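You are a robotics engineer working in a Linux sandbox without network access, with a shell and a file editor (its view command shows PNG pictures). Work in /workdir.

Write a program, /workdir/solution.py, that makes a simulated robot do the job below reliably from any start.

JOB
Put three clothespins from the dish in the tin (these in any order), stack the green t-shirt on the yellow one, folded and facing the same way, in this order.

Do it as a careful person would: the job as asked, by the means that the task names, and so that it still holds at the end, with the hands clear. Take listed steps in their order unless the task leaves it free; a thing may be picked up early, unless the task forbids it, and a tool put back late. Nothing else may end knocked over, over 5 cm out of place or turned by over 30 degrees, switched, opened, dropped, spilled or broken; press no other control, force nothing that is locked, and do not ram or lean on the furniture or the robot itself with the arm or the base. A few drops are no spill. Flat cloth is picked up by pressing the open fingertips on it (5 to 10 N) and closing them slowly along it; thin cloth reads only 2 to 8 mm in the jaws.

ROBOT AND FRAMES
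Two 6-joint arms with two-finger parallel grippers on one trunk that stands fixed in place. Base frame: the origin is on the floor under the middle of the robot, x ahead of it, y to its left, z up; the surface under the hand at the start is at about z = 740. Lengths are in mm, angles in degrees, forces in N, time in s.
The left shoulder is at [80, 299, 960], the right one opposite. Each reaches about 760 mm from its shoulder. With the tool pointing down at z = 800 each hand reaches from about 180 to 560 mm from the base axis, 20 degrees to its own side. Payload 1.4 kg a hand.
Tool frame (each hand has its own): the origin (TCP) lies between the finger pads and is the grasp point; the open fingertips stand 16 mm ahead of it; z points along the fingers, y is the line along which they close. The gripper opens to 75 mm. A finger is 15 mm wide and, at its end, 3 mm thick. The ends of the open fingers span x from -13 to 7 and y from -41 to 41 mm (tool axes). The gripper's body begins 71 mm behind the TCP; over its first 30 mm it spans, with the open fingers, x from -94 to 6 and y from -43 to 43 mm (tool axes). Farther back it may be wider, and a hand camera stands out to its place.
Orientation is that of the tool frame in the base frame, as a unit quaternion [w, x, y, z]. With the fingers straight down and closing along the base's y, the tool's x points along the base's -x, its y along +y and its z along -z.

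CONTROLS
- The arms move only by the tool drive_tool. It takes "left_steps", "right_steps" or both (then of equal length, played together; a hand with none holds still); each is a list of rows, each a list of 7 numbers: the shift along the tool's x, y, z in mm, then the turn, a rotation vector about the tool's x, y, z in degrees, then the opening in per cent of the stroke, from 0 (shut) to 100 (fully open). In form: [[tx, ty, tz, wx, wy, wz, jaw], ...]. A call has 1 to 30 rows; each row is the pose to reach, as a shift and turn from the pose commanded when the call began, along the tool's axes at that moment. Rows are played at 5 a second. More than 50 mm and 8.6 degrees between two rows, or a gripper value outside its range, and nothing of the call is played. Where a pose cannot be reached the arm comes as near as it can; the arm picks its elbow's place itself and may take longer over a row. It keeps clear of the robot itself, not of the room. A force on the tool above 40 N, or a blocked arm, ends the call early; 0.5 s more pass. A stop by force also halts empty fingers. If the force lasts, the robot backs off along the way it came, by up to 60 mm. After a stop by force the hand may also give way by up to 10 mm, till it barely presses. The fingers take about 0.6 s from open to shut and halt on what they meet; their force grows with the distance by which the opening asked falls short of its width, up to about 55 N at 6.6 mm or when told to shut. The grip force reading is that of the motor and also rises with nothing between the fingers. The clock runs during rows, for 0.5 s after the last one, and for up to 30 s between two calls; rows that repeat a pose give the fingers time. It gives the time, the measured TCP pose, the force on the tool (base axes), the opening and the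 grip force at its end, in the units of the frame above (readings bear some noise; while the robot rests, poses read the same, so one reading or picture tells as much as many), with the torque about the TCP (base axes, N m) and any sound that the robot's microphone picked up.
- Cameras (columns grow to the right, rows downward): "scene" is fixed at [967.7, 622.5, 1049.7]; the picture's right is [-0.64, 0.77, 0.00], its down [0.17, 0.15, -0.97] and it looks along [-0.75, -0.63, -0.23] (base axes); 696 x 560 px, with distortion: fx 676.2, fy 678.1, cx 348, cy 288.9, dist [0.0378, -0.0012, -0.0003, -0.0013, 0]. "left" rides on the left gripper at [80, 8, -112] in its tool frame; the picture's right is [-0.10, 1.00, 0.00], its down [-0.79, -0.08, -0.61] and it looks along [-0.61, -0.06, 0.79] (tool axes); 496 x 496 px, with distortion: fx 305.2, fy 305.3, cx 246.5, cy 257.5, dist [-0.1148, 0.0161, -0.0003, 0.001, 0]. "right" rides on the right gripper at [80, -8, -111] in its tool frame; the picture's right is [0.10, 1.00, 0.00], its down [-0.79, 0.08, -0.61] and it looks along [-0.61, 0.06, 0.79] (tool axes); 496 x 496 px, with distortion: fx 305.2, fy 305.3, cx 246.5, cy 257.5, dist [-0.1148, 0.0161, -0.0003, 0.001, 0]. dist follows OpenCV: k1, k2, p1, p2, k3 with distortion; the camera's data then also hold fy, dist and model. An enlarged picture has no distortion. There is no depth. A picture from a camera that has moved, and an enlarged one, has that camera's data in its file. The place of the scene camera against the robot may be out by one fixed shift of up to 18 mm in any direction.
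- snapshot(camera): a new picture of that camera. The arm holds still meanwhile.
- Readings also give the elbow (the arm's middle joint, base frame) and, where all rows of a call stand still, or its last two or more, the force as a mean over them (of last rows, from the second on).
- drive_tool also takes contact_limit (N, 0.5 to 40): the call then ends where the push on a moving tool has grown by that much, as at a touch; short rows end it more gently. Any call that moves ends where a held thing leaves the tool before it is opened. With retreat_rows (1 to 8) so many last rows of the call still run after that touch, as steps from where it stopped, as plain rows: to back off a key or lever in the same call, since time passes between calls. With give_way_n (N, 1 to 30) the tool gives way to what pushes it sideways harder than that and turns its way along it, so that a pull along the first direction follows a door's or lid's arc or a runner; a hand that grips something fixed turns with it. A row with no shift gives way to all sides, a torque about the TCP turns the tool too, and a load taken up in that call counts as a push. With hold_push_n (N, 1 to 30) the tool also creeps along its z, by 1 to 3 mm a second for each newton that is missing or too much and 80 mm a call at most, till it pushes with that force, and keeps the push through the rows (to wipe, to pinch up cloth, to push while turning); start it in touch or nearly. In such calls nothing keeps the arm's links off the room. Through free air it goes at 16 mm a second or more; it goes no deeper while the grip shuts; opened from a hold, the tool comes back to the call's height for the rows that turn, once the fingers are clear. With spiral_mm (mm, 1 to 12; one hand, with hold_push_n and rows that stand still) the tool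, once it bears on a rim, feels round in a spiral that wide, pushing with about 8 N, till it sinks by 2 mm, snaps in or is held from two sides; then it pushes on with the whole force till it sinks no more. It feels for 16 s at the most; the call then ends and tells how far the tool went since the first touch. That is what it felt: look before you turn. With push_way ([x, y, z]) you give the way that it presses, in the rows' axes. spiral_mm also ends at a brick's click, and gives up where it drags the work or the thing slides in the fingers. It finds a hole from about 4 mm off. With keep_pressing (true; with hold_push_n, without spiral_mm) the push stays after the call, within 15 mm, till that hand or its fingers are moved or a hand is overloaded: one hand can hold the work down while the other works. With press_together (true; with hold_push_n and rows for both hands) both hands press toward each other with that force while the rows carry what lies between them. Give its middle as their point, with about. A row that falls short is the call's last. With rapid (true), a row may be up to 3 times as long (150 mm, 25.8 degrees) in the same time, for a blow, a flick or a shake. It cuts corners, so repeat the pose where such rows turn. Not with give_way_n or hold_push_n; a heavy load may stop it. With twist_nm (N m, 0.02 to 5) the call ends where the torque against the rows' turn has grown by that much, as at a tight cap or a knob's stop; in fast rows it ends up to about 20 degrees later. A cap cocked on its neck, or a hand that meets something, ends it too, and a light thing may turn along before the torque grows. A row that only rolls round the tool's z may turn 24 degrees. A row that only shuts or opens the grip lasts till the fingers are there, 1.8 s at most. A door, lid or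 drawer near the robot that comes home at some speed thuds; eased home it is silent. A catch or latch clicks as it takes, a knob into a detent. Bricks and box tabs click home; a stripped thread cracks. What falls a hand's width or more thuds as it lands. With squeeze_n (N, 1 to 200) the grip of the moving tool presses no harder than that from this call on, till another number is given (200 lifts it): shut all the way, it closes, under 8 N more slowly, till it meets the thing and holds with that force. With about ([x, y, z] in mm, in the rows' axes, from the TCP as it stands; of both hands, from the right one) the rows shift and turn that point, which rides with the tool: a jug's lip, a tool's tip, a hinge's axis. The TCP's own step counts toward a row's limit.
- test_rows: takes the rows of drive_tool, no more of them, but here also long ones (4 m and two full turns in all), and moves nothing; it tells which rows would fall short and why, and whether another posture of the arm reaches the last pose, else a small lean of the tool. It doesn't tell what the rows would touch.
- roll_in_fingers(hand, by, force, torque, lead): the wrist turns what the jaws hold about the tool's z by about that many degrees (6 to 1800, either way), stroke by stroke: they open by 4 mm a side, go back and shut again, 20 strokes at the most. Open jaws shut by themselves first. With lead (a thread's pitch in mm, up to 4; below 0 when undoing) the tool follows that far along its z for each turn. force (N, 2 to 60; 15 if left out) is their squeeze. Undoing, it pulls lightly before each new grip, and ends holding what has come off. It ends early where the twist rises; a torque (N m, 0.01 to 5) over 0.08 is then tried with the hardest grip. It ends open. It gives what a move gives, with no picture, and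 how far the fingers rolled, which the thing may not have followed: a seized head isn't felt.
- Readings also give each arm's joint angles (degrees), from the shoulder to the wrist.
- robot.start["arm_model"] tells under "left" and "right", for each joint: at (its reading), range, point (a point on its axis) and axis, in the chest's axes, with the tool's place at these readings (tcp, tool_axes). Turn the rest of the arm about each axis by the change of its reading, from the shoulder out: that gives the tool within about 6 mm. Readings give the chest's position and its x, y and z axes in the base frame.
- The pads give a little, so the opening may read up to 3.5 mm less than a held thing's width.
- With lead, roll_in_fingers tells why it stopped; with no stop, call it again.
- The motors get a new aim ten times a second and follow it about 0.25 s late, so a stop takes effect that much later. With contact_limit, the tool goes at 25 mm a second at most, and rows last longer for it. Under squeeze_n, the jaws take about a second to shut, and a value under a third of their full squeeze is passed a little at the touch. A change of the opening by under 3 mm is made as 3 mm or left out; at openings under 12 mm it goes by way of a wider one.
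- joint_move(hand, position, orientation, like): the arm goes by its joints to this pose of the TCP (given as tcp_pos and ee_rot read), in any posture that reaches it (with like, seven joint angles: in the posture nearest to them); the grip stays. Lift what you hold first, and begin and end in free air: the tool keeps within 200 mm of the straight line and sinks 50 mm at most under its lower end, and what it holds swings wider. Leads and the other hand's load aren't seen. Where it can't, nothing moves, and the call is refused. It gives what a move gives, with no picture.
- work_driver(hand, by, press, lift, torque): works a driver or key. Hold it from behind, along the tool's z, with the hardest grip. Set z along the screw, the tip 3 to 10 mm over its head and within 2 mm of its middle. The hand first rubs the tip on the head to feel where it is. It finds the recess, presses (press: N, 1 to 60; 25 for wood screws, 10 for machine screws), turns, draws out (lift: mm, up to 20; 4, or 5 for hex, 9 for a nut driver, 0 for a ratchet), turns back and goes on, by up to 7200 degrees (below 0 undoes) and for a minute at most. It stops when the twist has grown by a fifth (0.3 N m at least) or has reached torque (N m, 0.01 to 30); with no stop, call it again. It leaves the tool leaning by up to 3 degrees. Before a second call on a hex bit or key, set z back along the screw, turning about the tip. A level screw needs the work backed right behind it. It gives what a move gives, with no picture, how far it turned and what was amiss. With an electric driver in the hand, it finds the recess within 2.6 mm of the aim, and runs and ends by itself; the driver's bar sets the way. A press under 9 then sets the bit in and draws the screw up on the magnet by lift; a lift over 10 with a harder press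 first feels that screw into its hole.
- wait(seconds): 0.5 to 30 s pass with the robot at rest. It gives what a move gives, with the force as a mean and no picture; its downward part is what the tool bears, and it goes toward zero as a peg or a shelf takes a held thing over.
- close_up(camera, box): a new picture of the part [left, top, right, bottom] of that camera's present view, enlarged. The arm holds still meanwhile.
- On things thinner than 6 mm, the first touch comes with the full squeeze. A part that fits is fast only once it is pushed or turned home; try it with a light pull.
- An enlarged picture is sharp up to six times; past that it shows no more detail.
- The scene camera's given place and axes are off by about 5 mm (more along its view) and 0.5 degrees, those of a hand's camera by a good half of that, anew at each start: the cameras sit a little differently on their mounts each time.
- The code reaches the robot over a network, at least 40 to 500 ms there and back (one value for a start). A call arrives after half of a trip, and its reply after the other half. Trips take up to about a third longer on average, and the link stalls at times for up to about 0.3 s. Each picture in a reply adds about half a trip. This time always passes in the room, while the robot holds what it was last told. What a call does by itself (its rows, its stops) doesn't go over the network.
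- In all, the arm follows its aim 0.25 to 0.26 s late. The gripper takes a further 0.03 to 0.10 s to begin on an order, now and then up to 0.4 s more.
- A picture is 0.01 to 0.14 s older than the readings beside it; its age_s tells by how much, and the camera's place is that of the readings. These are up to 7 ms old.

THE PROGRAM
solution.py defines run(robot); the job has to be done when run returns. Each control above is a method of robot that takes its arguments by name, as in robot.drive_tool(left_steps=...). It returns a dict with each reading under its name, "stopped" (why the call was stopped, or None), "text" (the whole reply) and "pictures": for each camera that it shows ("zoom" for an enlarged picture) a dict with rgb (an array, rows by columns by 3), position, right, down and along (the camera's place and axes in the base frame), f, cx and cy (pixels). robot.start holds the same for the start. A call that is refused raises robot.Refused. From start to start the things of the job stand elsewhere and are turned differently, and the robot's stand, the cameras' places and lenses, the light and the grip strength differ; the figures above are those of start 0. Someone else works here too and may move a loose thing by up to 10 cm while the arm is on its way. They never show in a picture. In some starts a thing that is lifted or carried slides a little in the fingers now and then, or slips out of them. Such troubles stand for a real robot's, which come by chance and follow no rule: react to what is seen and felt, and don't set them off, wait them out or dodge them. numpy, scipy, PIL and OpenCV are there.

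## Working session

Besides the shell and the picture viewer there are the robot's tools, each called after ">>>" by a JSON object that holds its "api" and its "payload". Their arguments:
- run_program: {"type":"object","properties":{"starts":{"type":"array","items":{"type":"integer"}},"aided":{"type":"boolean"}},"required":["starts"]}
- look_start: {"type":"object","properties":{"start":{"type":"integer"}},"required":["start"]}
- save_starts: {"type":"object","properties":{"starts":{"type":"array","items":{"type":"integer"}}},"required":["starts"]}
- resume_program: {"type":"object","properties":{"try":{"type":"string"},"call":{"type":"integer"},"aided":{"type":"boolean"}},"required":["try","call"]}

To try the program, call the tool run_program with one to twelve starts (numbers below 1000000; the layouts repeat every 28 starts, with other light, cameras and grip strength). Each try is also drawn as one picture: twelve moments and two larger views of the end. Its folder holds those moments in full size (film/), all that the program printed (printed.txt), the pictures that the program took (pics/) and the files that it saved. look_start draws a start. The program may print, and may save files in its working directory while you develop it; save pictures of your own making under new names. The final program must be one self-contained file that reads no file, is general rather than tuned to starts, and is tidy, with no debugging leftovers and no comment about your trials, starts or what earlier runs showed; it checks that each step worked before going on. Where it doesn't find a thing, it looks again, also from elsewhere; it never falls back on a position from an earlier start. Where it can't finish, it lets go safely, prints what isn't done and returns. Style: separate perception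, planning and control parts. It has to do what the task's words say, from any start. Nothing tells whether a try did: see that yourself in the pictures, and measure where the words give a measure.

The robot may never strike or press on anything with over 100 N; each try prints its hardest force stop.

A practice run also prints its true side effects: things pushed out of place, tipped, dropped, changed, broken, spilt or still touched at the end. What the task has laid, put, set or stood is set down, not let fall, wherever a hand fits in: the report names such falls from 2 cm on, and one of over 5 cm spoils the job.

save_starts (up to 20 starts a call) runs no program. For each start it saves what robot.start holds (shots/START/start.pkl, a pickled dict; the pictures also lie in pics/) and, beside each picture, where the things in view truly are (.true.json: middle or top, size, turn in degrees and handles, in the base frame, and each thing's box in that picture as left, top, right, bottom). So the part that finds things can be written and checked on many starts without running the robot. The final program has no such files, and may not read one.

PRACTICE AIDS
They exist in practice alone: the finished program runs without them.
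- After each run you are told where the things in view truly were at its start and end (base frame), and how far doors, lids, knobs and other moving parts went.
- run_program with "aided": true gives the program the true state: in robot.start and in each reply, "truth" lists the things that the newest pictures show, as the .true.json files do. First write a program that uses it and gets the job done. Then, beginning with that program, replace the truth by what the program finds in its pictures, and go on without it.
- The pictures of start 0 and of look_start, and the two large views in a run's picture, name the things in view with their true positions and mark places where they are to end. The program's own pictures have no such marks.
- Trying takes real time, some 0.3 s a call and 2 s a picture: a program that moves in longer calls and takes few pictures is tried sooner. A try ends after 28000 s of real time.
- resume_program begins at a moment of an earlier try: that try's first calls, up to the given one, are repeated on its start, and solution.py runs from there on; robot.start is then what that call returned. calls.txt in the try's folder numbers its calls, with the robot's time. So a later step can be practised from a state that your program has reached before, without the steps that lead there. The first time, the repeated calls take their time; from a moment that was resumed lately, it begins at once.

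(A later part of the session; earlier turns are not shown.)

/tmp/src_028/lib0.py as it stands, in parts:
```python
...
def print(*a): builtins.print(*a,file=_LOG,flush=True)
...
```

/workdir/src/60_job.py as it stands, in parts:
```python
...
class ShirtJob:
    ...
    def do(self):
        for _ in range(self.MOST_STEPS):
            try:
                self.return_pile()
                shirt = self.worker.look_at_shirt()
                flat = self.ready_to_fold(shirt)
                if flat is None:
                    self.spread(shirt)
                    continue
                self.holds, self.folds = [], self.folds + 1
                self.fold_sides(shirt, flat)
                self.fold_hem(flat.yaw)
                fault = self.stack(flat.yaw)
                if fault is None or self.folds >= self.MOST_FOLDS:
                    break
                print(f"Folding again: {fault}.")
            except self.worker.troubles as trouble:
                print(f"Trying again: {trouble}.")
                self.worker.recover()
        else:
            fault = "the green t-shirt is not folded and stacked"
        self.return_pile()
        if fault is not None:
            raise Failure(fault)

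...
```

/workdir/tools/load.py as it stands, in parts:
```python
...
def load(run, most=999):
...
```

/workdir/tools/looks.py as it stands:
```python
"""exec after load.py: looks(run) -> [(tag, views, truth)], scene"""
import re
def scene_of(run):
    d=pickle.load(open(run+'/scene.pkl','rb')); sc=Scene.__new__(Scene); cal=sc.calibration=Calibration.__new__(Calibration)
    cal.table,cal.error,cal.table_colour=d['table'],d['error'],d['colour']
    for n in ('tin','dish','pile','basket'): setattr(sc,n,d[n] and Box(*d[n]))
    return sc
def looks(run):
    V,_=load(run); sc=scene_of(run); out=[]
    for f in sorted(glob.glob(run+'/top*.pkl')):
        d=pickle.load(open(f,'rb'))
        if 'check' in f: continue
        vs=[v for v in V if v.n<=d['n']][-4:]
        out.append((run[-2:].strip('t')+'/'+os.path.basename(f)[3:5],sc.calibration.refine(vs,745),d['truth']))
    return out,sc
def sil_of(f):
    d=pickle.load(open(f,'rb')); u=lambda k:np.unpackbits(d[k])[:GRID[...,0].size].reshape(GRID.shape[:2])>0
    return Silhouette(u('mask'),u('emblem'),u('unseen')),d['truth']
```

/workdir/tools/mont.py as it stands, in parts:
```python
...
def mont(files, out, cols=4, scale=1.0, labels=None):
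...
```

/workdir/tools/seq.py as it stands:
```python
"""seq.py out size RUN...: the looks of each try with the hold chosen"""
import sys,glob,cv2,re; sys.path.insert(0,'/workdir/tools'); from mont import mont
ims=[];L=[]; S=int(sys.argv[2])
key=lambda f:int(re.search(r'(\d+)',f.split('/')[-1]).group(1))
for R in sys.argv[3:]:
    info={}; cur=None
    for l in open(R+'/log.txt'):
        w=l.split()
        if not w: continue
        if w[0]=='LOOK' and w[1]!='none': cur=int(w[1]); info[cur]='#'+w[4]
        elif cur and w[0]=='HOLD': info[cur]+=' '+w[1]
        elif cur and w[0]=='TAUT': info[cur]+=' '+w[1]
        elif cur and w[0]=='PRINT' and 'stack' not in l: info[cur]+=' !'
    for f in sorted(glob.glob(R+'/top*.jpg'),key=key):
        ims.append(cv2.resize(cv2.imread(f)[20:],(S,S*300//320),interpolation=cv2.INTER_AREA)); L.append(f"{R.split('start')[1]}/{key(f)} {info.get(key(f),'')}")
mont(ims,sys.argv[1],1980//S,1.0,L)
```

View /workdir/v/f2.jpg

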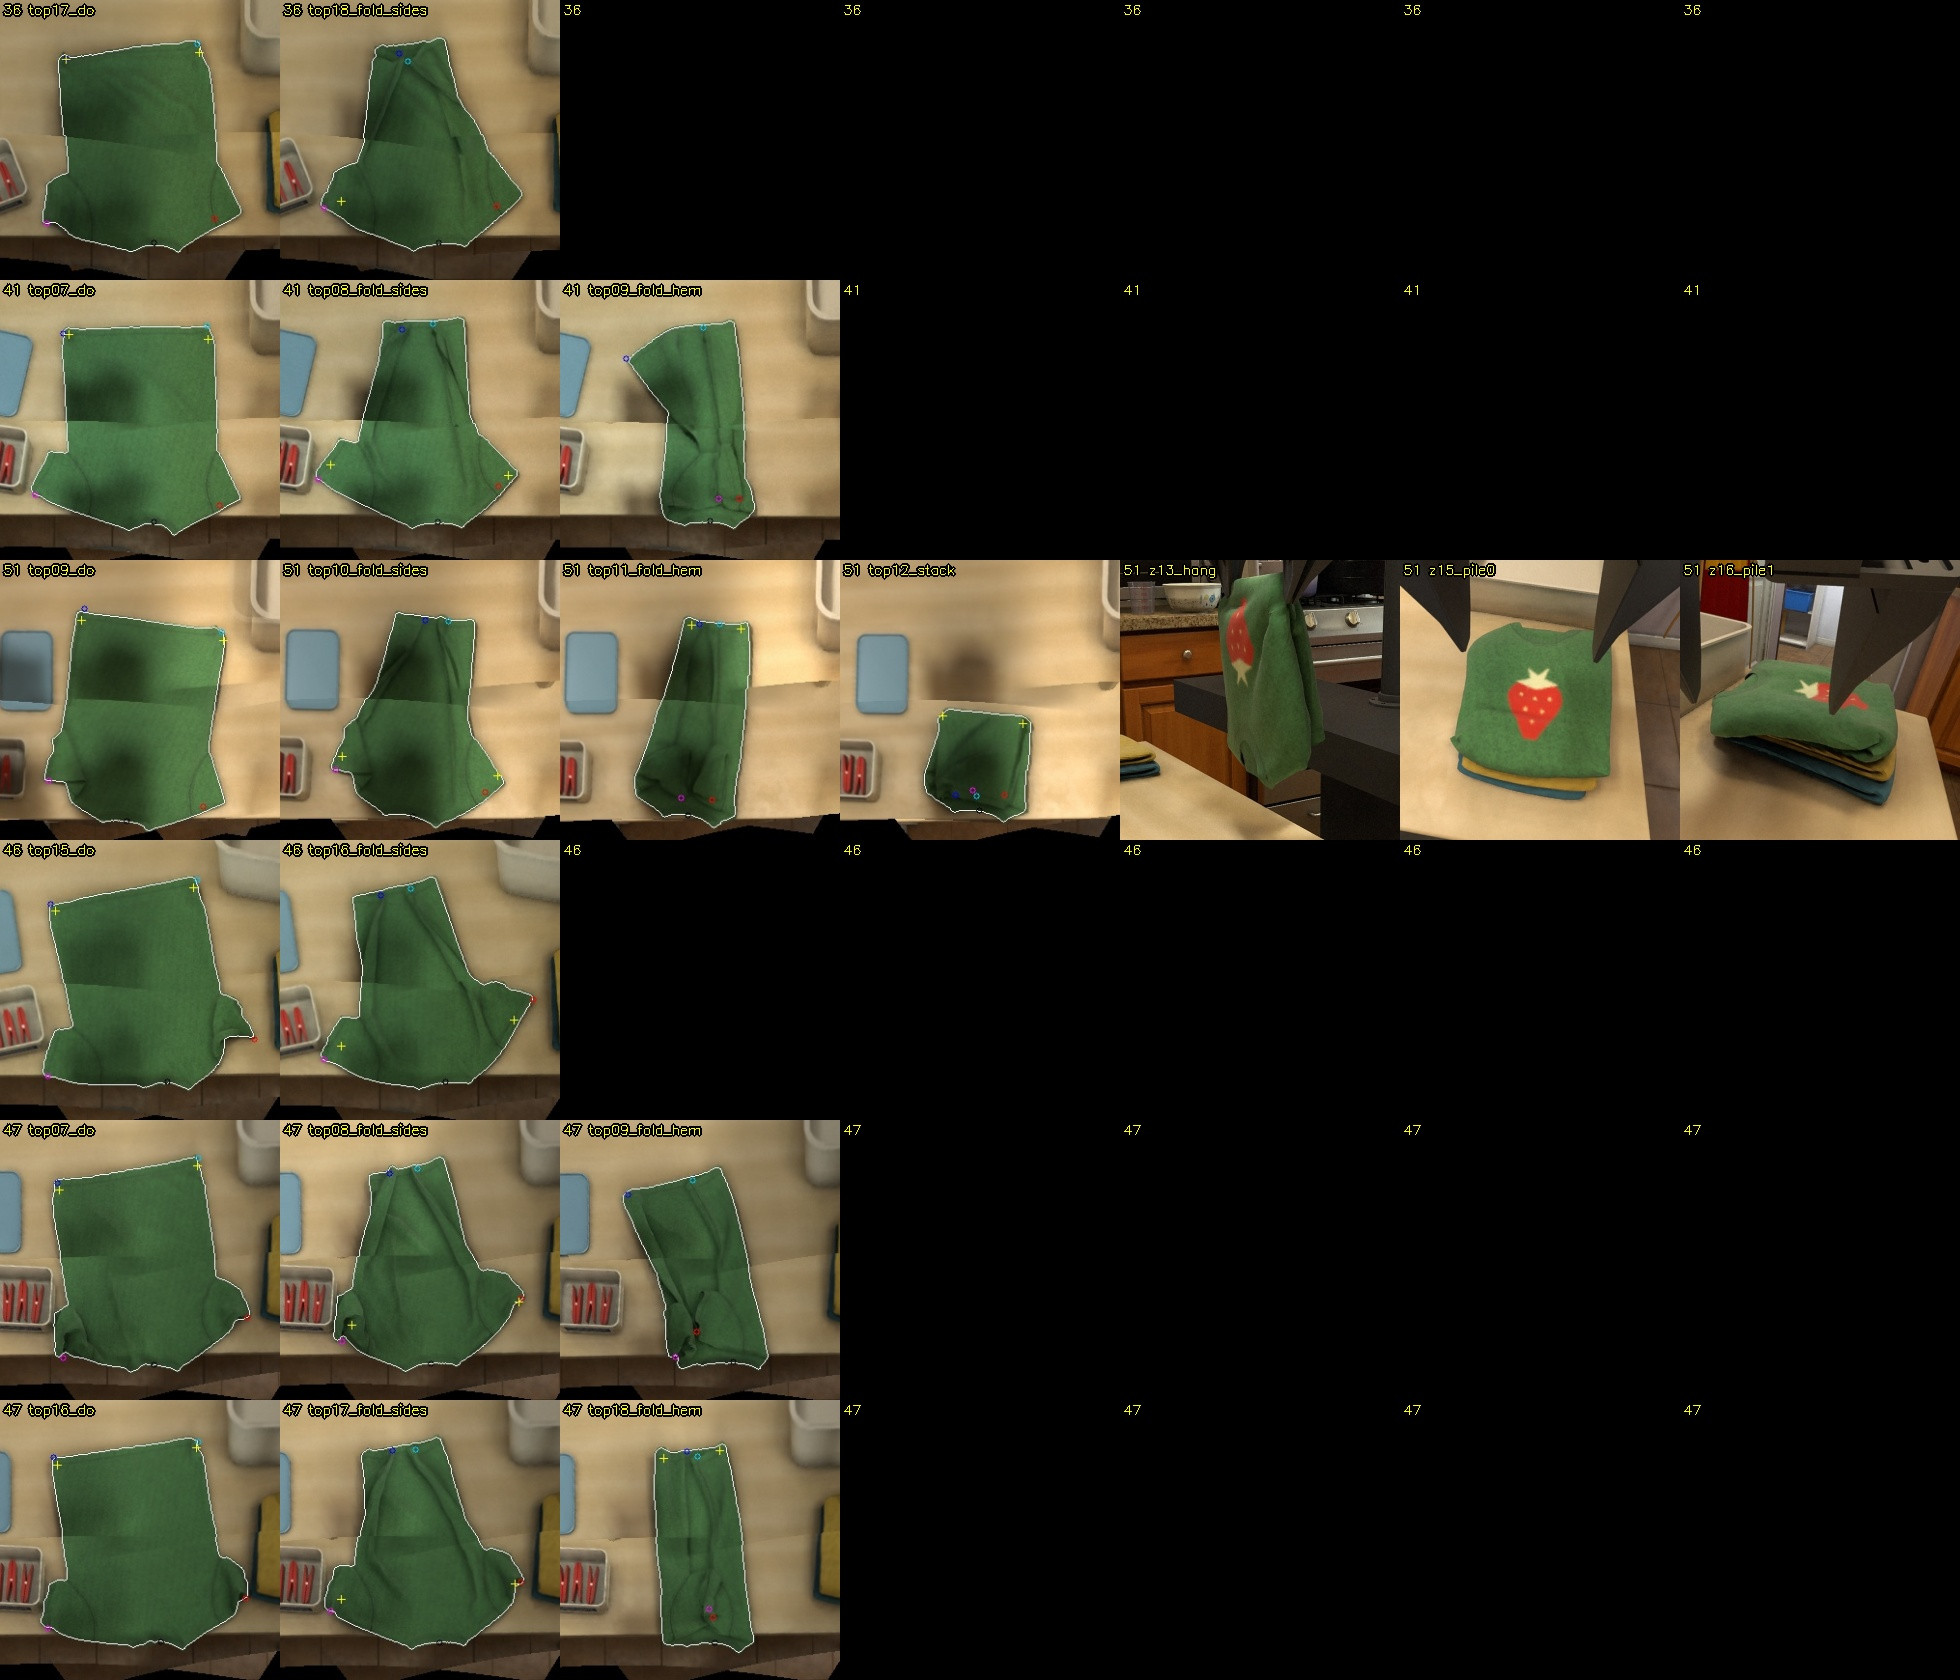

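```bash
cd /workdir && python3 tools/seq.py v/a.jpg 196 runs/028_start36 runs/028_start46 runs/028_start41 runs/028_start51; grep -E "^(PRINT|LENGTH)|stopped" runs/028_start36/log.txt | cut -c1-200; grep -c "^PINCH" runs/028_start*/log.txt | tr '\n' ' '; grep -E "^PINCH.* 3.0$" runs/028_start*/log.txt | cut -c14-100
```

```text
PRINT Trying again: the hand holds no clothespin.
PRINT Trying again: a clothespin is not where it was.
LENGTH 366
LENGTH 436
LENGTH 377
PRINT Trying again: a move was stopped: right hand out of reach, approached as far as the arm can.
#349 t=599.5 real=2484 spread/lay_away r22 L [618.  96. 776.] w3.4 F8 R [ 636. -158.  774.] w2.9 F7 stopped in row 22 (left hand): the force on the tool passed its limit at 40 N (the readings are from
LENGTH 442
runs/028_start34/log.txt:12 runs/028_start36/log.txt:24 runs/028_start40/log.txt:13 runs/028_start41/log.txt:20 runs/028_start42/log.txt:14 runs/028_start46/log.txt:20 runs/028_start47/log.txt:22 runs/028_start48/log.txt:15 runs/028_start51/log.txt:27 runs/028_start53/log.txt:14 runs/028_start54/log.txt:11 runs/028_start55/log.txt:13 t36/log.txt:PINCH right [ 541.5 -111. ] 11 3.0
t41/log.txt:PINCH right [ 542.6 -107.1] 14 3.0
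t55/log.txt:PINCH right [ 546.  -105.4] 12 3.0
```

View /workdir/v/a.jpg

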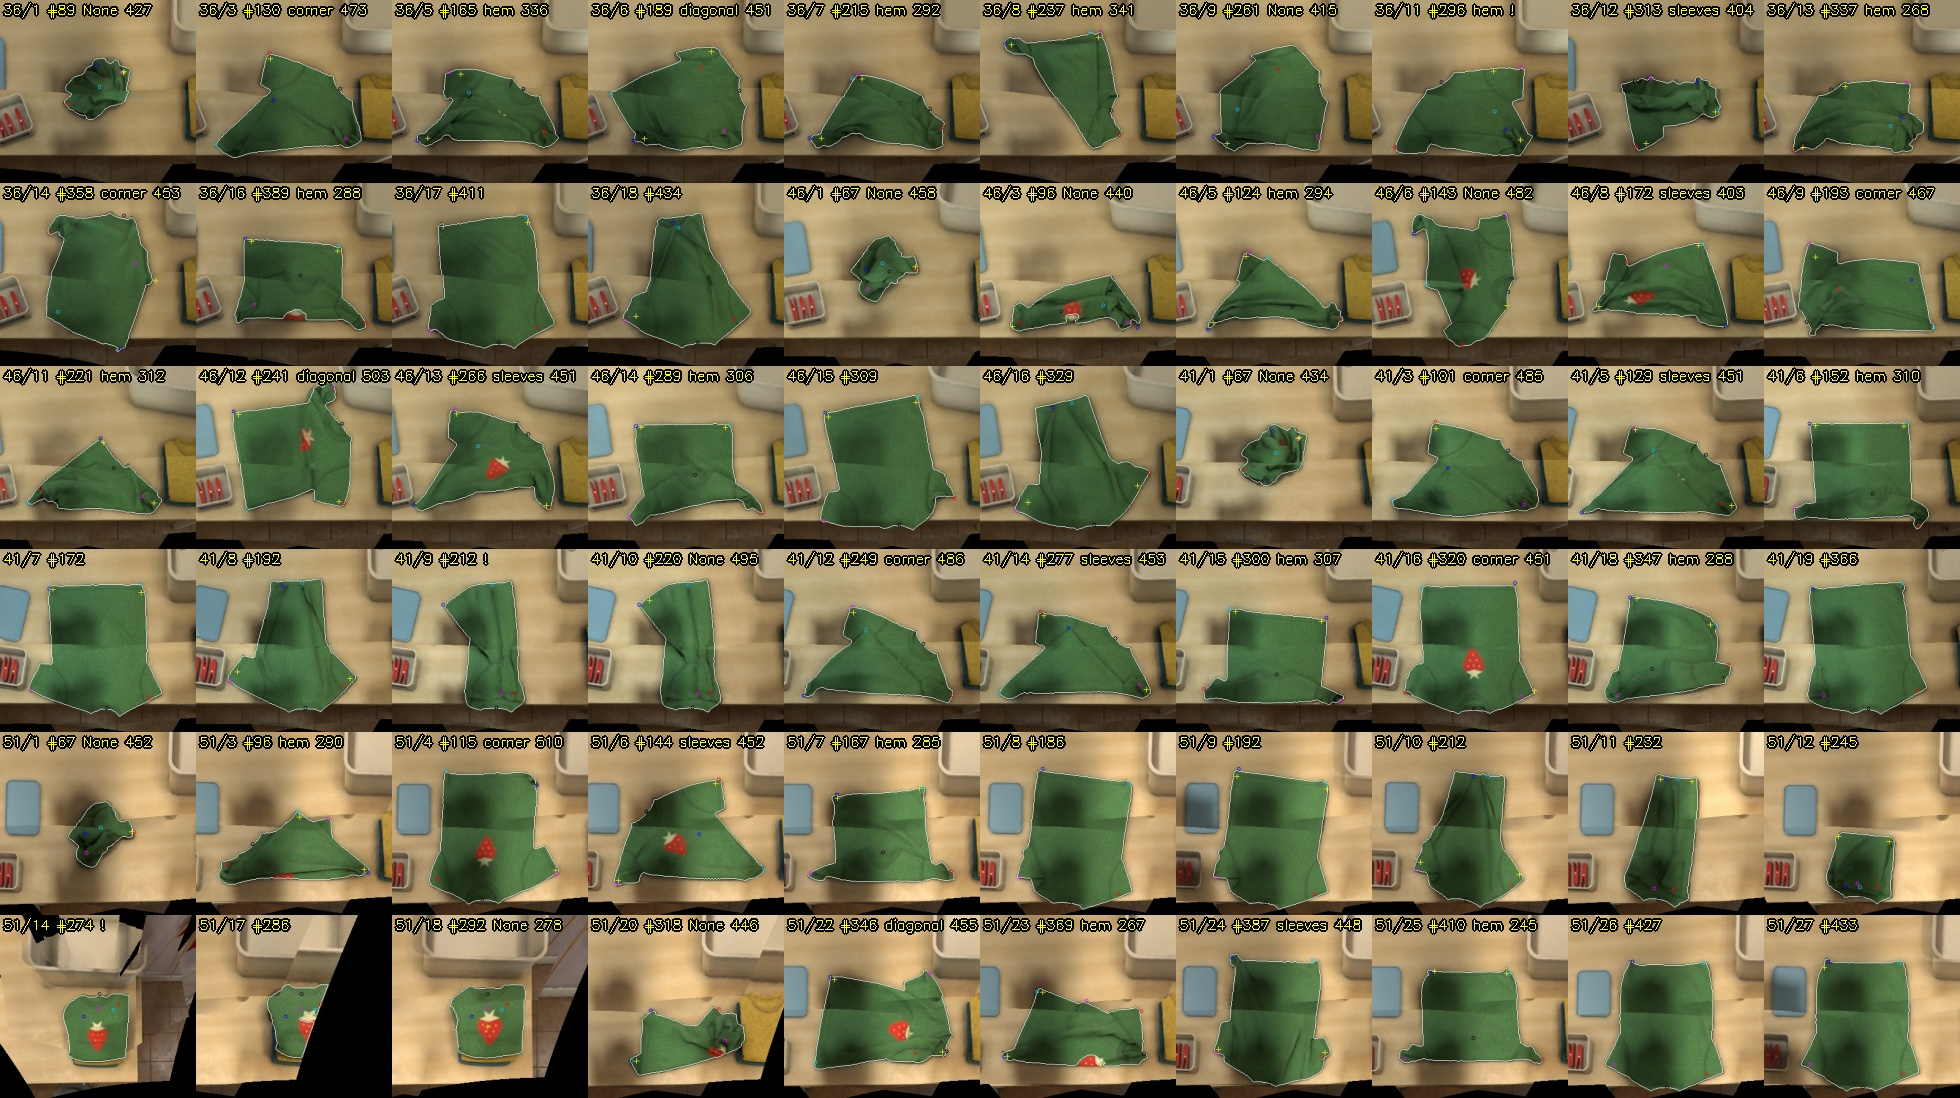

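```bash
cd /workdir && awk '/^#1[89] /,/^#7[0-9] /' runs/028_start54/log.txt | grep -v "^FIT" | cut -c1-230 | head -60; echo; awk '/^#3[5-9] /,/^#6[0-1] /' runs/028_start36/log.txt | grep -v "^FIT" | cut -c1-230 | head -34
```

```text
#18 t=42.7 real=134 view_over/make_room r10 R [ 302. -534. 1000.] w75.0 F7 
#19 t=45.2 real=136 view_over/view_from r9 L [522. 150. 962.] w75.0 F6 
PINS [(array([516. , 147.8]), -87), (array([567.4, 151.3]), -86), (array([618.3, 154.4]), -87)] [([619.0, 155.0, 752.0], -86.0), ([515.0, 147.0, 752.0], -86.0), ([567.0, 151.0, 752.0], -86.0)]
#21 t=49.4 real=140 do/aim_at r15 L [516. 148. 856.] w75.0 F2 
PINS [(array([621.2, 154.1]), -85), (array([517. , 147.5]), -86)] [([619.0, 155.0, 752.0], -86.0), ([515.0, 147.0, 752.0], -86.0), ([567.0, 151.0, 752.0], -86.0)]
#23 t=50.9 real=144 run/do r2 L [516. 148. 792.] w40.2 F10 
#24 t=52.5 real=145 run/do r4 L [517. 147. 760.] w40.2 F6 
#25 t=55.0 real=148 run/do r8 L [516. 147. 760.] w16.5 F9 
#26 t=58.4 real=154 run/do r13 L [516. 148. 794.] w16.5 F2 
#27 t=61.4 real=157 run/do r10 L [363. 142. 839.] w0.0 F2 stopped in row 9 (left hand): the held thing left the tool; the commanded pose is now the measured one
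PRINT Trying again: a move was stopped: stopped in row 9 (left hand): the held thing left the tool; the commanded pose is now the measured one.
#28 t=62.9 real=159 do/back_off r4 L [363. 142. 899.] w30.0 F2 R [ 301. -535. 1002.] w75.0 F2 
#29 t=65.0 real=161 view_over/view_from r7 L [518. 151. 966.] w75.0 F4 
PINS [(array([568.1, 152.1]), -86), (array([619.3, 154.9]), -86)] [([389.0, 125.0, 773.0], -32.0), ([569.0, 152.0, 752.0], -85.0), ([621.0, 156.0, 752.0], -86.0)]
#31 t=69.2 real=165 do/aim_at r15 L [571. 150. 857.] w75.0 F1 
PINS [(array([626. , 156.9]), -86), (array([573.6, 153.6]), -86)] [([389.0, 125.0, 773.0], -32.0), ([569.0, 152.0, 752.0], -85.0), ([621.0, 156.0, 752.0], -86.0)]
#33 t=70.7 real=168 run/do r2 L [578. 149. 793.] w40.0 F2 
#34 t=72.2 real=169 run/do r4 L [580. 149. 761.] w40.0 F3 
#35 t=74.6 real=171 run/do r8 L [578. 151. 760.] w0.0 F4 
#36 t=78.4 real=175 run/do r15 L [577. 152. 795.] w0.0 F3 
PRINT Trying again: the hand holds no clothespin.
#37 t=80.3 real=176 do/back_off r5 L [577. 153. 897.] w30.0 F11 R [ 302. -534. 1003.] w75.0 F3 
#38 t=81.3 real=178 view_over/make_room r1 R [ 301. -532. 1000.] w75.0 F5 
#39 t=83.0 real=179 view_over/view_from r5 L [528. 150. 965.] w75.0 F2 
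PINS [(array([539.7, 154.1]), -88), (array([620.8, 153.4]), -86)] [([389.0, 125.0, 773.0], -32.0), ([539.0, 155.0, 752.0], -87.0), ([621.0, 156.0, 752.0], -86.0)]
#41 t=87.1 real=183 do/aim_at r15 L [622. 152. 860.] w75.0 F1 
PINS [(array([545.6, 156.4]), -88), (array([626.7, 156.9]), -86)] [([389.0, 125.0, 773.0], -32.0), ([539.0, 155.0, 752.0], -87.0), ([621.0, 156.0, 752.0], -86.0)]
#43 t=88.7 real=186 run/do r2 L [628. 154. 797.] w40.2 F11 
#44 t=90.2 real=187 run/do r4 L [628. 153. 764.] w40.2 F1 
#45 t=92.5 real=190 run/do r8 L [629. 154. 764.] w16.5 F6 
#46 t=96.3 real=196 run/do r15 L [629. 156. 801.] w16.5 F4 
#47 t=99.7 real=200 run/do r13 L [364. 143. 836.] w16.5 F3 
#49 t=103.2 real=207 run/do r4 L [357. 145. 786.] w15.8 F6 
#50 t=104.6 real=209 run/do r3 L [352. 146. 778.] w15.8 F31 
#51 t=106.5 real=211 run/do r6 L [358. 144. 859.] w26.8 F2 
#52 t=108.8 real=213 view_over/view_from r8 L [523. 148. 964.] w75.0 F2 
PINS [(array([538.9, 156.3]), -88)] [([363.0, 131.0, 752.0], -31.0), ([369.0, 179.0, 752.0], 159.0), ([539.0, 155.0, 752.0], -87.0)]
#54 t=113.0 real=217 do/aim_at r15 L [543. 155. 856.] w75.0 F9 
PINS [(array([540.4, 154.7]), -88)] [([363.0, 131.0, 752.0], -31.0), ([369.0, 179.0, 752.0], 159.0), ([539.0, 155.0, 752.0], -87.0)]
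#56 t=114.5 real=220 run/do r2 L [546. 154. 795.] w39.8 F8 
#57 t=116.0 real=221 run/do r4 L [545. 154. 760.] w39.8 F4 
#58 t=118.4 real=225 run/do r8 L [547. 152. 762.] w16.2 F8 
#59 t=121.7 real=229 run/do r13 L [545. 152. 798.] w16.2 F3 
#60 t=124.7 real=234 run/do r11 L [364. 200. 835.] w16.2 F1 
#62 t=127.9 real=241 run/do r4 L [365. 197. 783.] w16.2 F1 
#63 t=129.2 real=243 run/do r3 L [363. 198. 774.] w16.2 F26 
#64 t=131.2 real=246 run/do r6 L [364. 200. 862.] w27.2 F4 
#65 t=133.5 real=248 view_over/view_from r8 L [526. 150. 964.] w75.0 F10 
#67 t=135.4 real=250 view/view r0 
PINS [] [([363.0, 131.0, 752.0], -31.0), ([368.0, 178.0, 752.0], 159.0), ([360.0, 205.0, 752.0], -19.0)]
#69 t=138.1 real=253 view_over/view_from r8 L [320. 171. 962.] w75.0 F4 
#70 t=139.6 real=255 view_from/view r0 

#36 t=73.7 real=164 do/aim_at r15 L [526. 316. 855.] w74.5 F4 
PINS [(array([616.8, 323.3]), 90), (array([505.5, 322.8]), -89)] [([352.0, 271.0, 752.0], -157.0), ([504.0, 311.0, 752.0], -89.0), ([608.0, 312.0, 752.0], -89.0)]
#38 t=75.2 real=167 run/do r2 L [505. 322. 794.] w39.5 F2 
#39 t=76.7 real=168 run/do r4 L [506. 322. 764.] w39.5 F9 
#40 t=79.0 real=170 run/do r8 L [504. 322. 765.] w0.0 F2 
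#41 t=82.0 real=174 run/do r11 L [505. 325. 800.] w0.0 F6 
PRINT Trying again: the hand holds no clothespin.
#42 t=83.7 real=175 do/back_off r5 L [506. 324. 899.] w30.0 F5 R [ 300. -469. 1003.] w75.0 F1 
#43 t=85.9 real=177 view_over/view_from r7 L [544. 308. 966.] w75.0 F5 
PINS [(array([539.6, 322.9]), -88), (array([610.8, 313.8]), -90)] [([352.0, 271.0, 752.0], -157.0), ([541.0, 319.0, 752.0], -87.0), ([610.0, 311.0, 752.0], -89.0)]
#45 t=90.1 real=182 do/aim_at r15 L [538. 323. 855.] w75.0 F5 
PINS [(array([617.7, 322.5]), -90), (array([544.1, 331.4]), -88)] [([352.0, 271.0, 752.0], -157.0), ([541.0, 319.0, 752.0], -87.0), ([610.0, 311.0, 752.0], -89.0)]
#47 t=91.6 real=184 run/do r2 L [544. 332. 792.] w40.0 F3 
#48 t=93.1 real=186 run/do r4 L [543. 331. 764.] w40.0 F8 
#49 t=95.4 real=189 run/do r8 L [543. 330. 765.] w15.2 F5 
#50 t=98.4 real=194 run/do r11 L [545. 332. 799.] w15.2 F9 
#51 t=101.3 real=199 run/do r11 L [378. 222. 838.] w15.2 F2 
#53 t=104.4 real=205 run/do r4 L [378. 220. 783.] w15.2 F1 
#54 t=105.7 real=208 run/do r3 L [379. 221. 764.] w15.2 F1 
#55 t=107.7 real=210 run/do r6 L [377. 220. 863.] w26.2 F3 
#56 t=109.8 real=212 view_over/view_from r7 L [545. 309. 966.] w75.0 F12 
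PINS [(array([651.4, 313.8]), -89)] [([352.0, 271.0, 752.0], -157.0), ([372.0, 225.0, 752.0], -159.0), ([611.0, 311.0, 752.0], -89.0)]
#58 t=114.0 real=216 do/aim_at r16 L [645. 314. 863.] w75.0 F5 
PINS [] [([352.0, 271.0, 752.0], -157.0), ([372.0, 225.0, 752.0], -159.0), ([611.0, 311.0, 752.0], -89.0)]
PRINT Trying again: a clothespin is not where it was.
#60 t=115.7 real=218 do/back_off r3 L [646. 314. 898.] w75.0 F9 R [ 301. -469. 1005.] w75.0 F2 
```

```bash
cd /workdir && cat > /tmp/t15.py <<'EOF'
__name__='x'; exec(open('/workdir/tools/load.py').read()); exec(open('/workdir/tools/looks.py').read())
ims=[];L=[]
for R,ns in (('runs/028_start36',(57,59,62,64)),('runs/028_start54',(30,48,61,72))):
    V,_=load(R,40)
    for n in ns:
        v=min(V,key=lambda v:abs(v.n-n)); ims.append(np.ascontiguousarray(v.rgb[::-1,::-1,::-1])); L.append(f'{R[-2:]} {v.n}')
mont(ims,'v/a.jpg',4,1.0,L)
EOF
timeout 400 python3 /tmp/t15.py; awk '/^#60 /,/^#80 /' runs/028_start36/log.txt | grep -v "^FIT" | cut -c1-200 | head -8
```

```text
#60 t=115.7 real=218 do/back_off r3 L [646. 314. 898.] w75.0 F9 R [ 301. -469. 1005.] w75.0 F2 
#61 t=119.6 real=221 view_over/view_from r16 L [538. 308. 965.] w75.0 F8 
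PINS [(array([611.7, 312.9]), -90)] [([352.0, 271.0, 752.0], -157.0), ([372.0, 225.0, 752.0], -159.0), ([611.0, 311.0, 752.0], -89.0)]
#63 t=123.7 real=225 do/aim_at r15 L [608. 314. 858.] w75.0 F4 
PINS [(array([618.7, 325.8]), -89)] [([352.0, 271.0, 752.0], -157.0), ([372.0, 225.0, 752.0], -159.0), ([611.0, 311.0, 752.0], -89.0)]
#65 t=125.2 real=226 run/do r2 L [615. 327. 797.] w39.7 F2 
#66 t=126.7 real=227 run/do r4 L [615. 326. 771.] w39.7 F11 
#67 t=129.0 real=230 run/do r8 L [616. 326. 772.] w15.1 F1 
```

View /workdir/v/a.jpg

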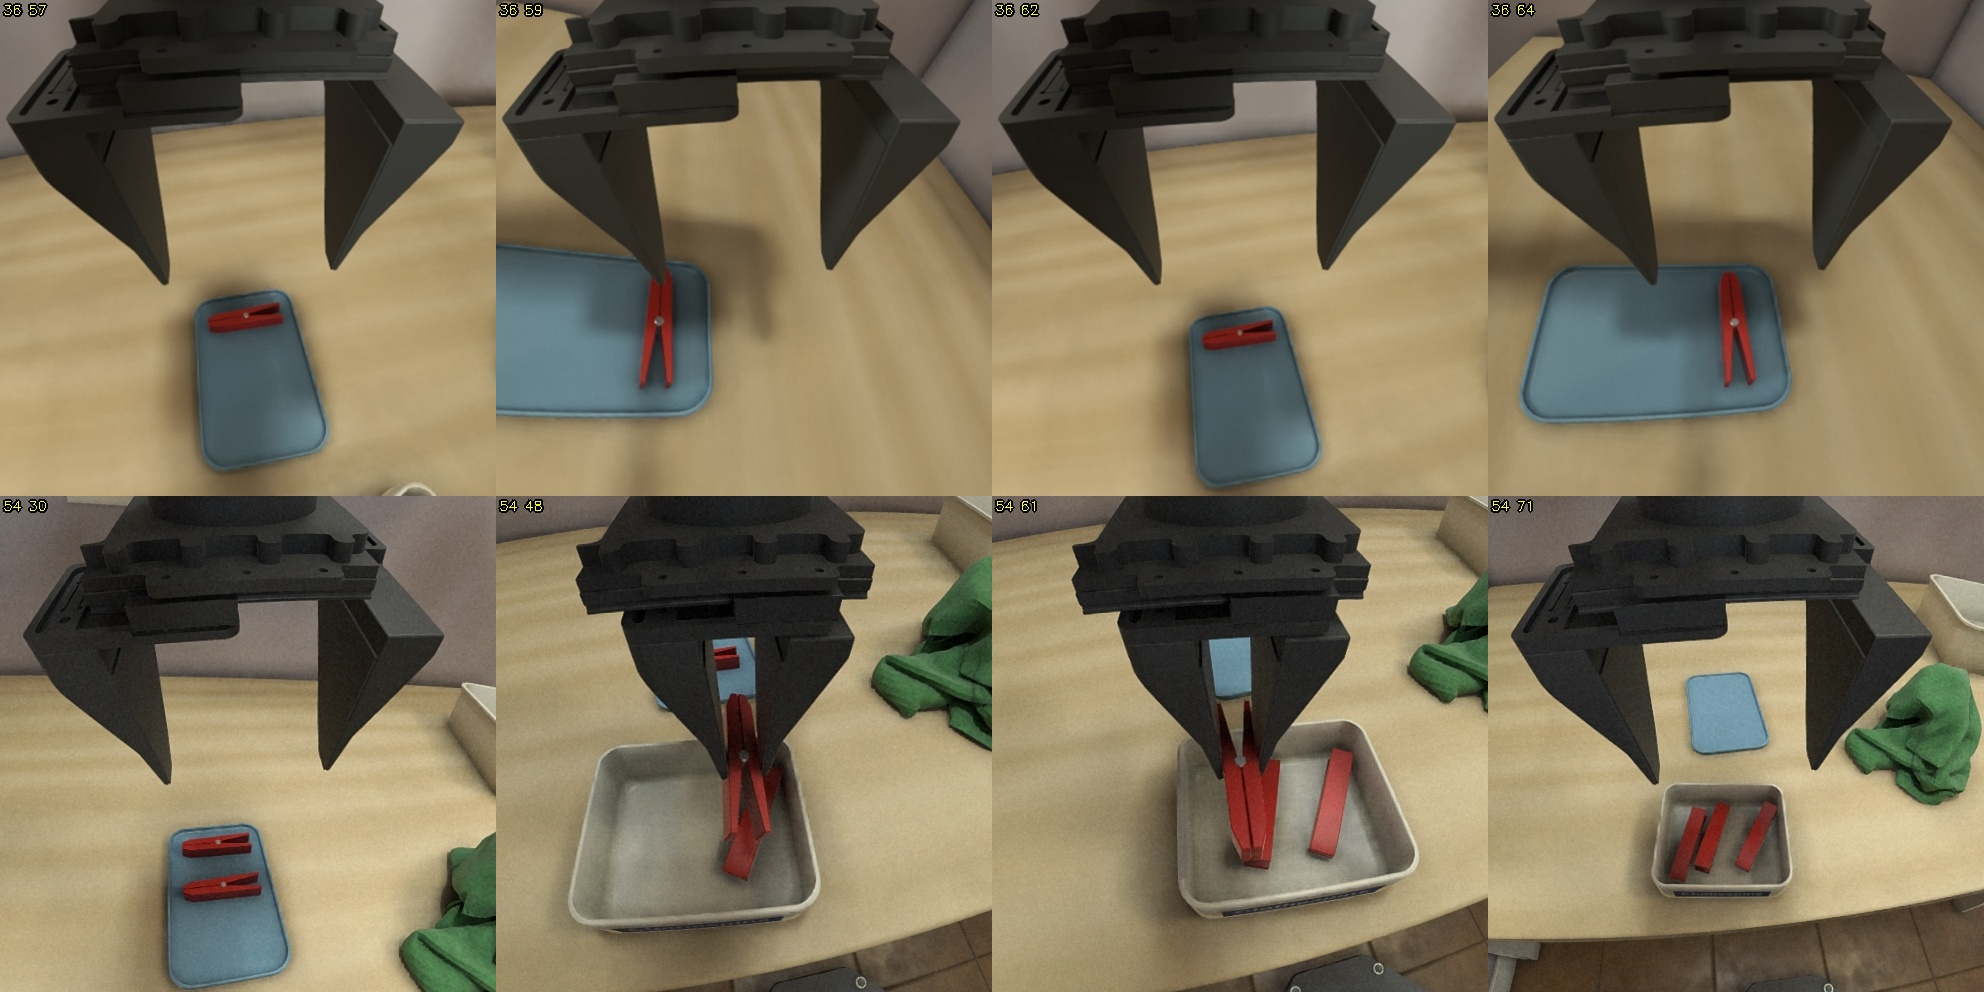

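```bash
cd /workdir && cat > tools/stacks.py <<'EOF'
"""stacks.py out RUN...: the last two views of the stack of each try"""
import sys,glob,cv2,re; sys.path.insert(0,'/workdir/tools'); from mont import mont
ims=[];L=[]
for R in sys.argv[2:]:
    for t in ('pile0','pile1'):
        F=sorted(glob.glob(R+f'/z*_{t}.jpg'),key=lambda f:int(re.search(r'/z(\d+)',f).group(1)))
        if F:
            im=cv2.imread(F[-1]); h,w=im.shape[:2]; im=im[int(h*.1):int(h*.9),int(w*.17):int(w*.83)] if t=='pile0' else im[int(h*.15):int(h*.85),int(w*.1):int(w*.9)]
            ims.append(cv2.resize(im,(490,445) if t=='pile0' else (490,322),interpolation=cv2.INTER_AREA)); L.append(R.split('start')[1])
ims=[cv2.copyMakeBorder(i,0,445-i.shape[0],0,0,cv2.BORDER_CONSTANT) for i in ims]
mont(ims,sys.argv[1],4,1.0,L)
EOF
python3 tools/stacks.py v/a.jpg runs/028_start{54,40,53,42,34,48,55,51}
```

```text
(no output)
```

View /workdir/v/a.jpg

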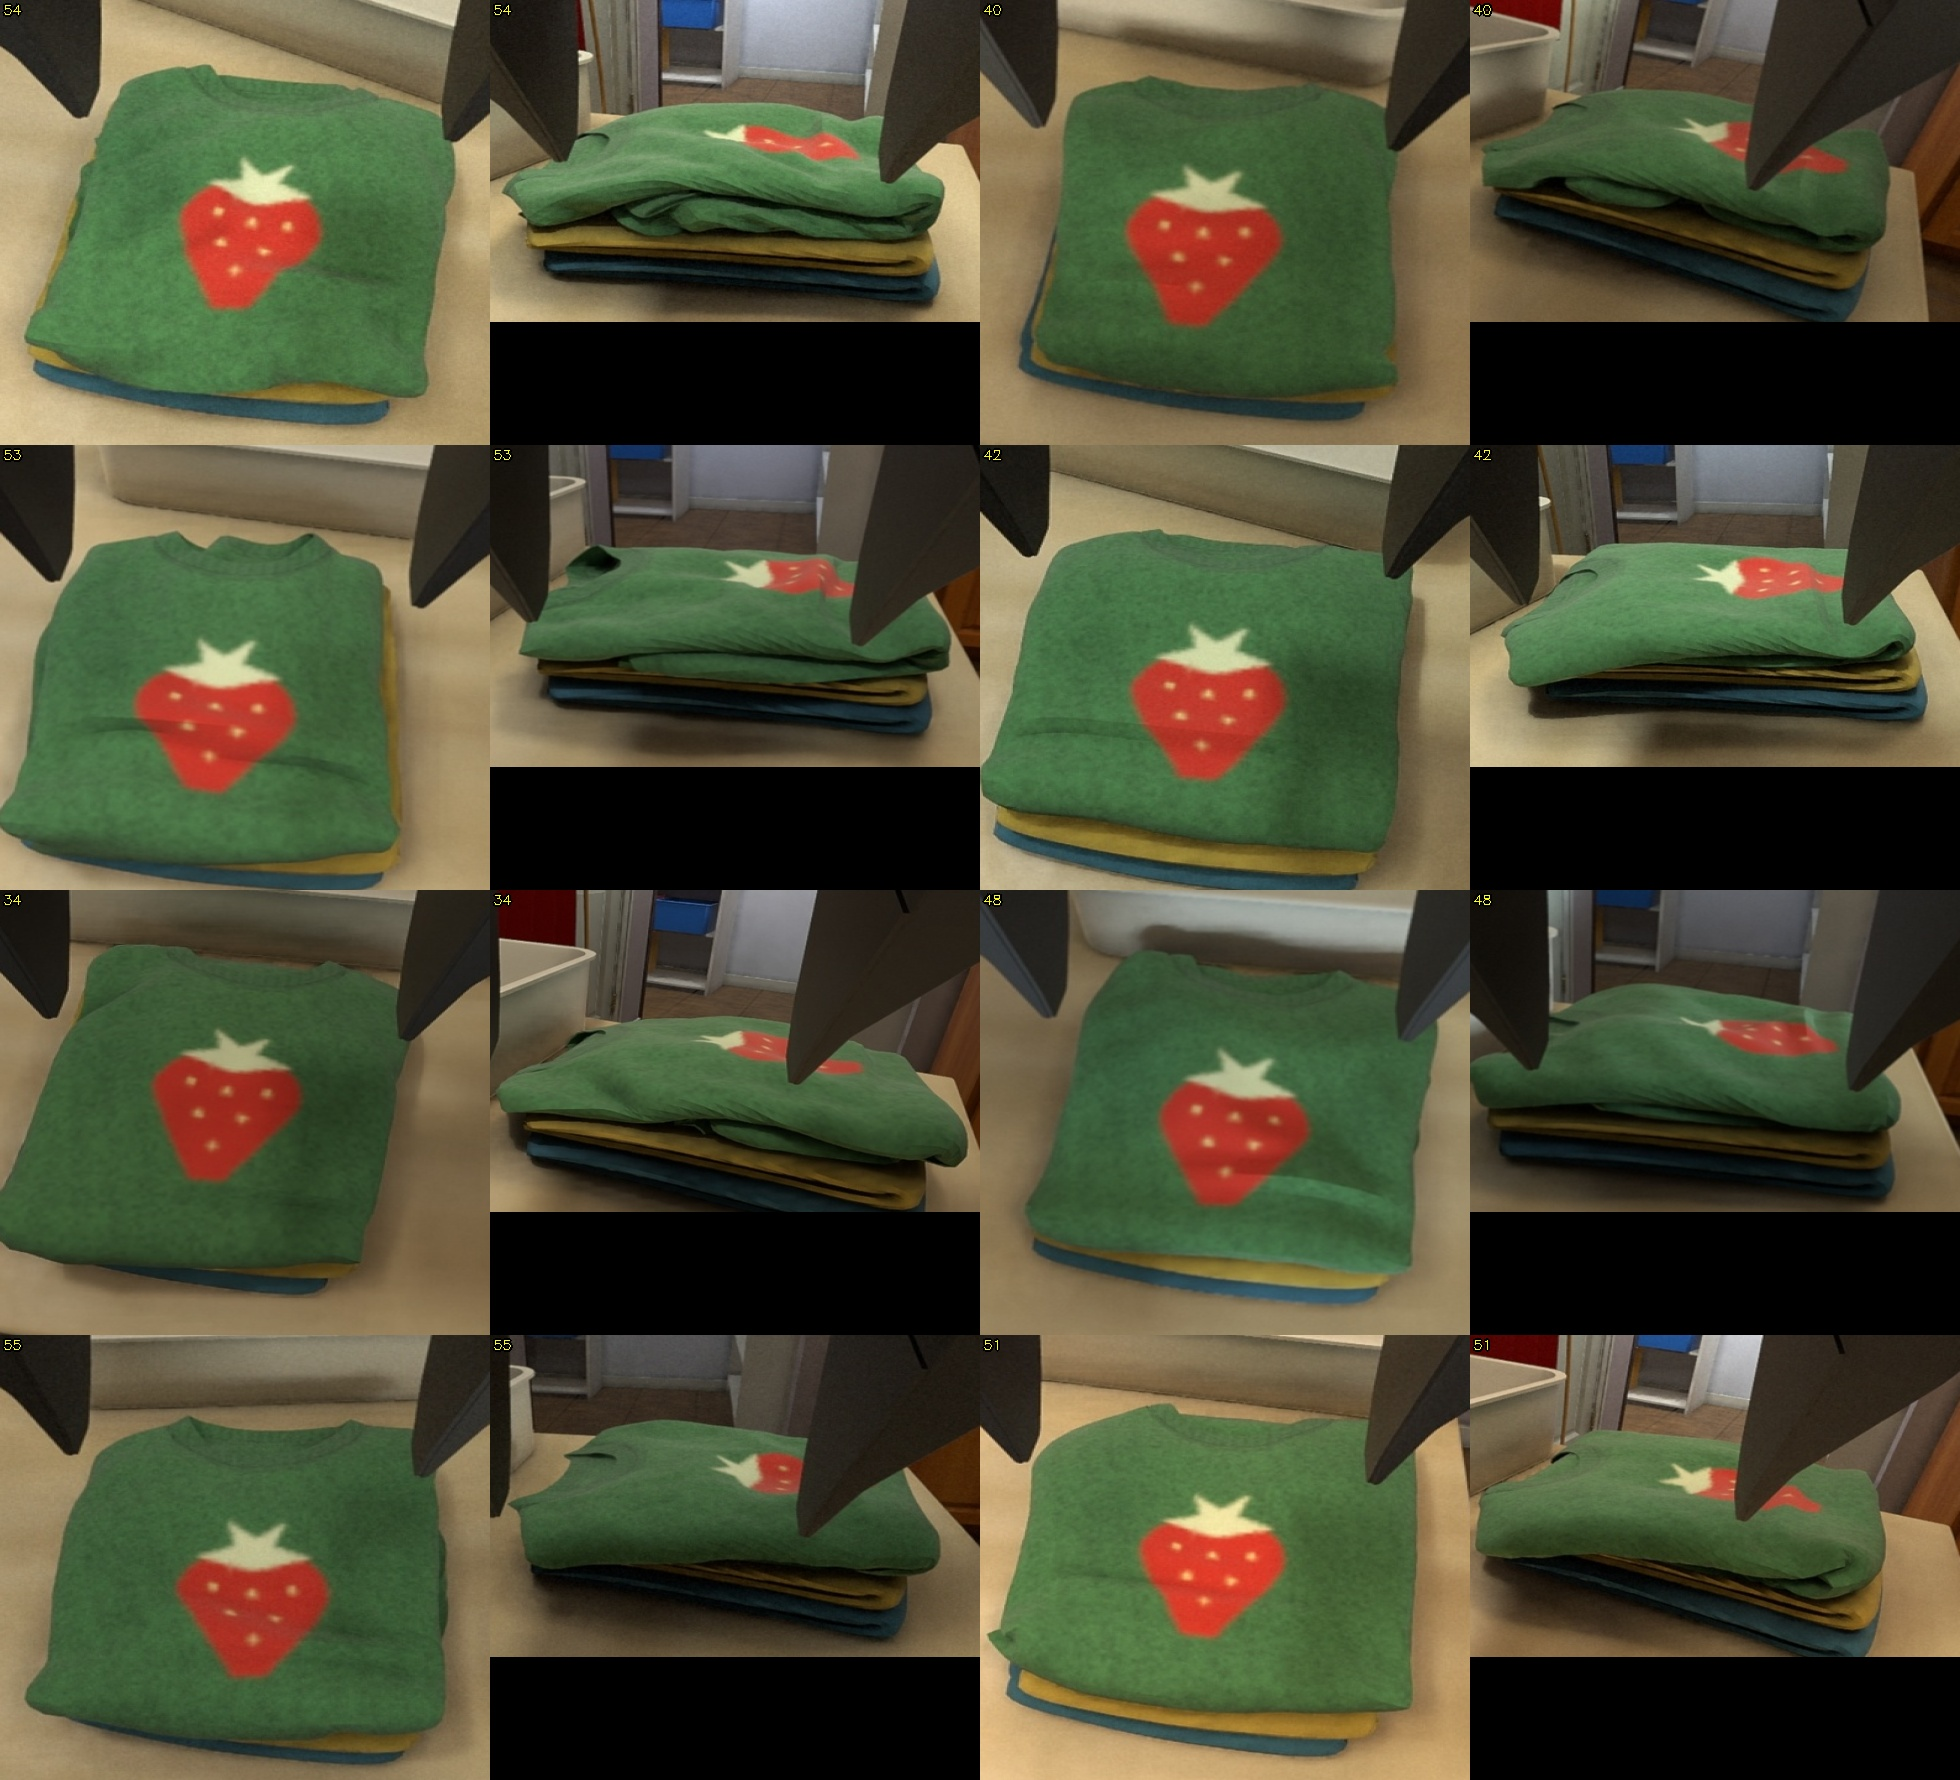

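```bash
cd /workdir && grep -h "^SHAPE" runs/025_start*/log.txt | awk '!s[$0]++' | sed 's/the green t-shirt//' | cut -c1-130; python3 - <<'EOF'
import glob,json
Y=set()
for f in glob.glob('shots/*/pics/*.true.json')+glob.glob('runs/*/pics/000*.true.json'):
    d=json.load(open(f)); d=d if isinstance(d,list) else d.get('things',d)
    for t in d:
        if isinstance(t,dict) and 'yellow' in t.get('name',''): Y.add(t['yaw'])
print(sorted(Y))
EOF
```

```text
SHAPE 's front does not show in the middle [217.4 209.5] turn -1 jut 10.5 fill 0.81 print 2544.0 [-39.5  29.7]
SHAPE None [231.3 198.8] turn -10 jut 10.8 fill 0.87 print 2352.0 [-32.4  16. ]
SHAPE None [229.8 201.9] turn -10 jut 6.9 fill 0.87 print 2372.0 [-33.   15.1]
SHAPE None [238.4 189.6] turn -1 jut 6.6 fill 0.89 print 2316.0 [-29.  -16.6]
SHAPE  is not folded to the pile's size [266.2 189.2] turn -3 jut 6.6 fill 0.86 print 2836.0 [-44.1 -15. ]
SHAPE None [224.  195.1] turn -4 jut 9.6 fill 0.9 print 2692.0 [-36.1   9.1]
SHAPE None [225. 195.] turn -4 jut 7.7 fill 0.9 print 2652.0 [-34.9   7.3]
SHAPE  is not folded to the pile's size [230.9 216.7] turn -4 jut 5.0 fill 0.91 print 2948.0 [-29.   21.1]
SHAPE None [228.  201.6] turn -2 jut 11.5 fill 0.9 print 2796.0 [-41.6   4.4]
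SHAPE None [225.9 200.3] turn -2 jut 12.9 fill 0.89 print 2628.0 [-41.5   6.2]
SHAPE None [216.  198.5] turn -3 jut 6.5 fill 0.9 print 2596.0 [-39.2  -6.7]
SHAPE None [220.1 198.5] turn -3 jut 6.9 fill 0.9 print 2668.0 [-35.9  -7. ]
SHAPE None [230.4 206.4] turn -1 jut 11.9 fill 0.92 print 3012.0 [-27.5 -11.8]
SHAPE None [238.3 200.8] turn -6 jut 12.6 fill 0.91 print 3160.0 [-27.2 -10.4]
SHAPE  is not square [219.2 212.6] turn 10 jut 18.0 fill 0.84 print 2676.0 [-38.1  19.2]
SHAPE None [246.2 181.7] turn -6 jut 6.4 fill 0.9 print 3124.0 [-29.7  -2.7]
[-104.0, -95.0, -90.0, -89.0, -86.0, -85.0, -81.0]
```

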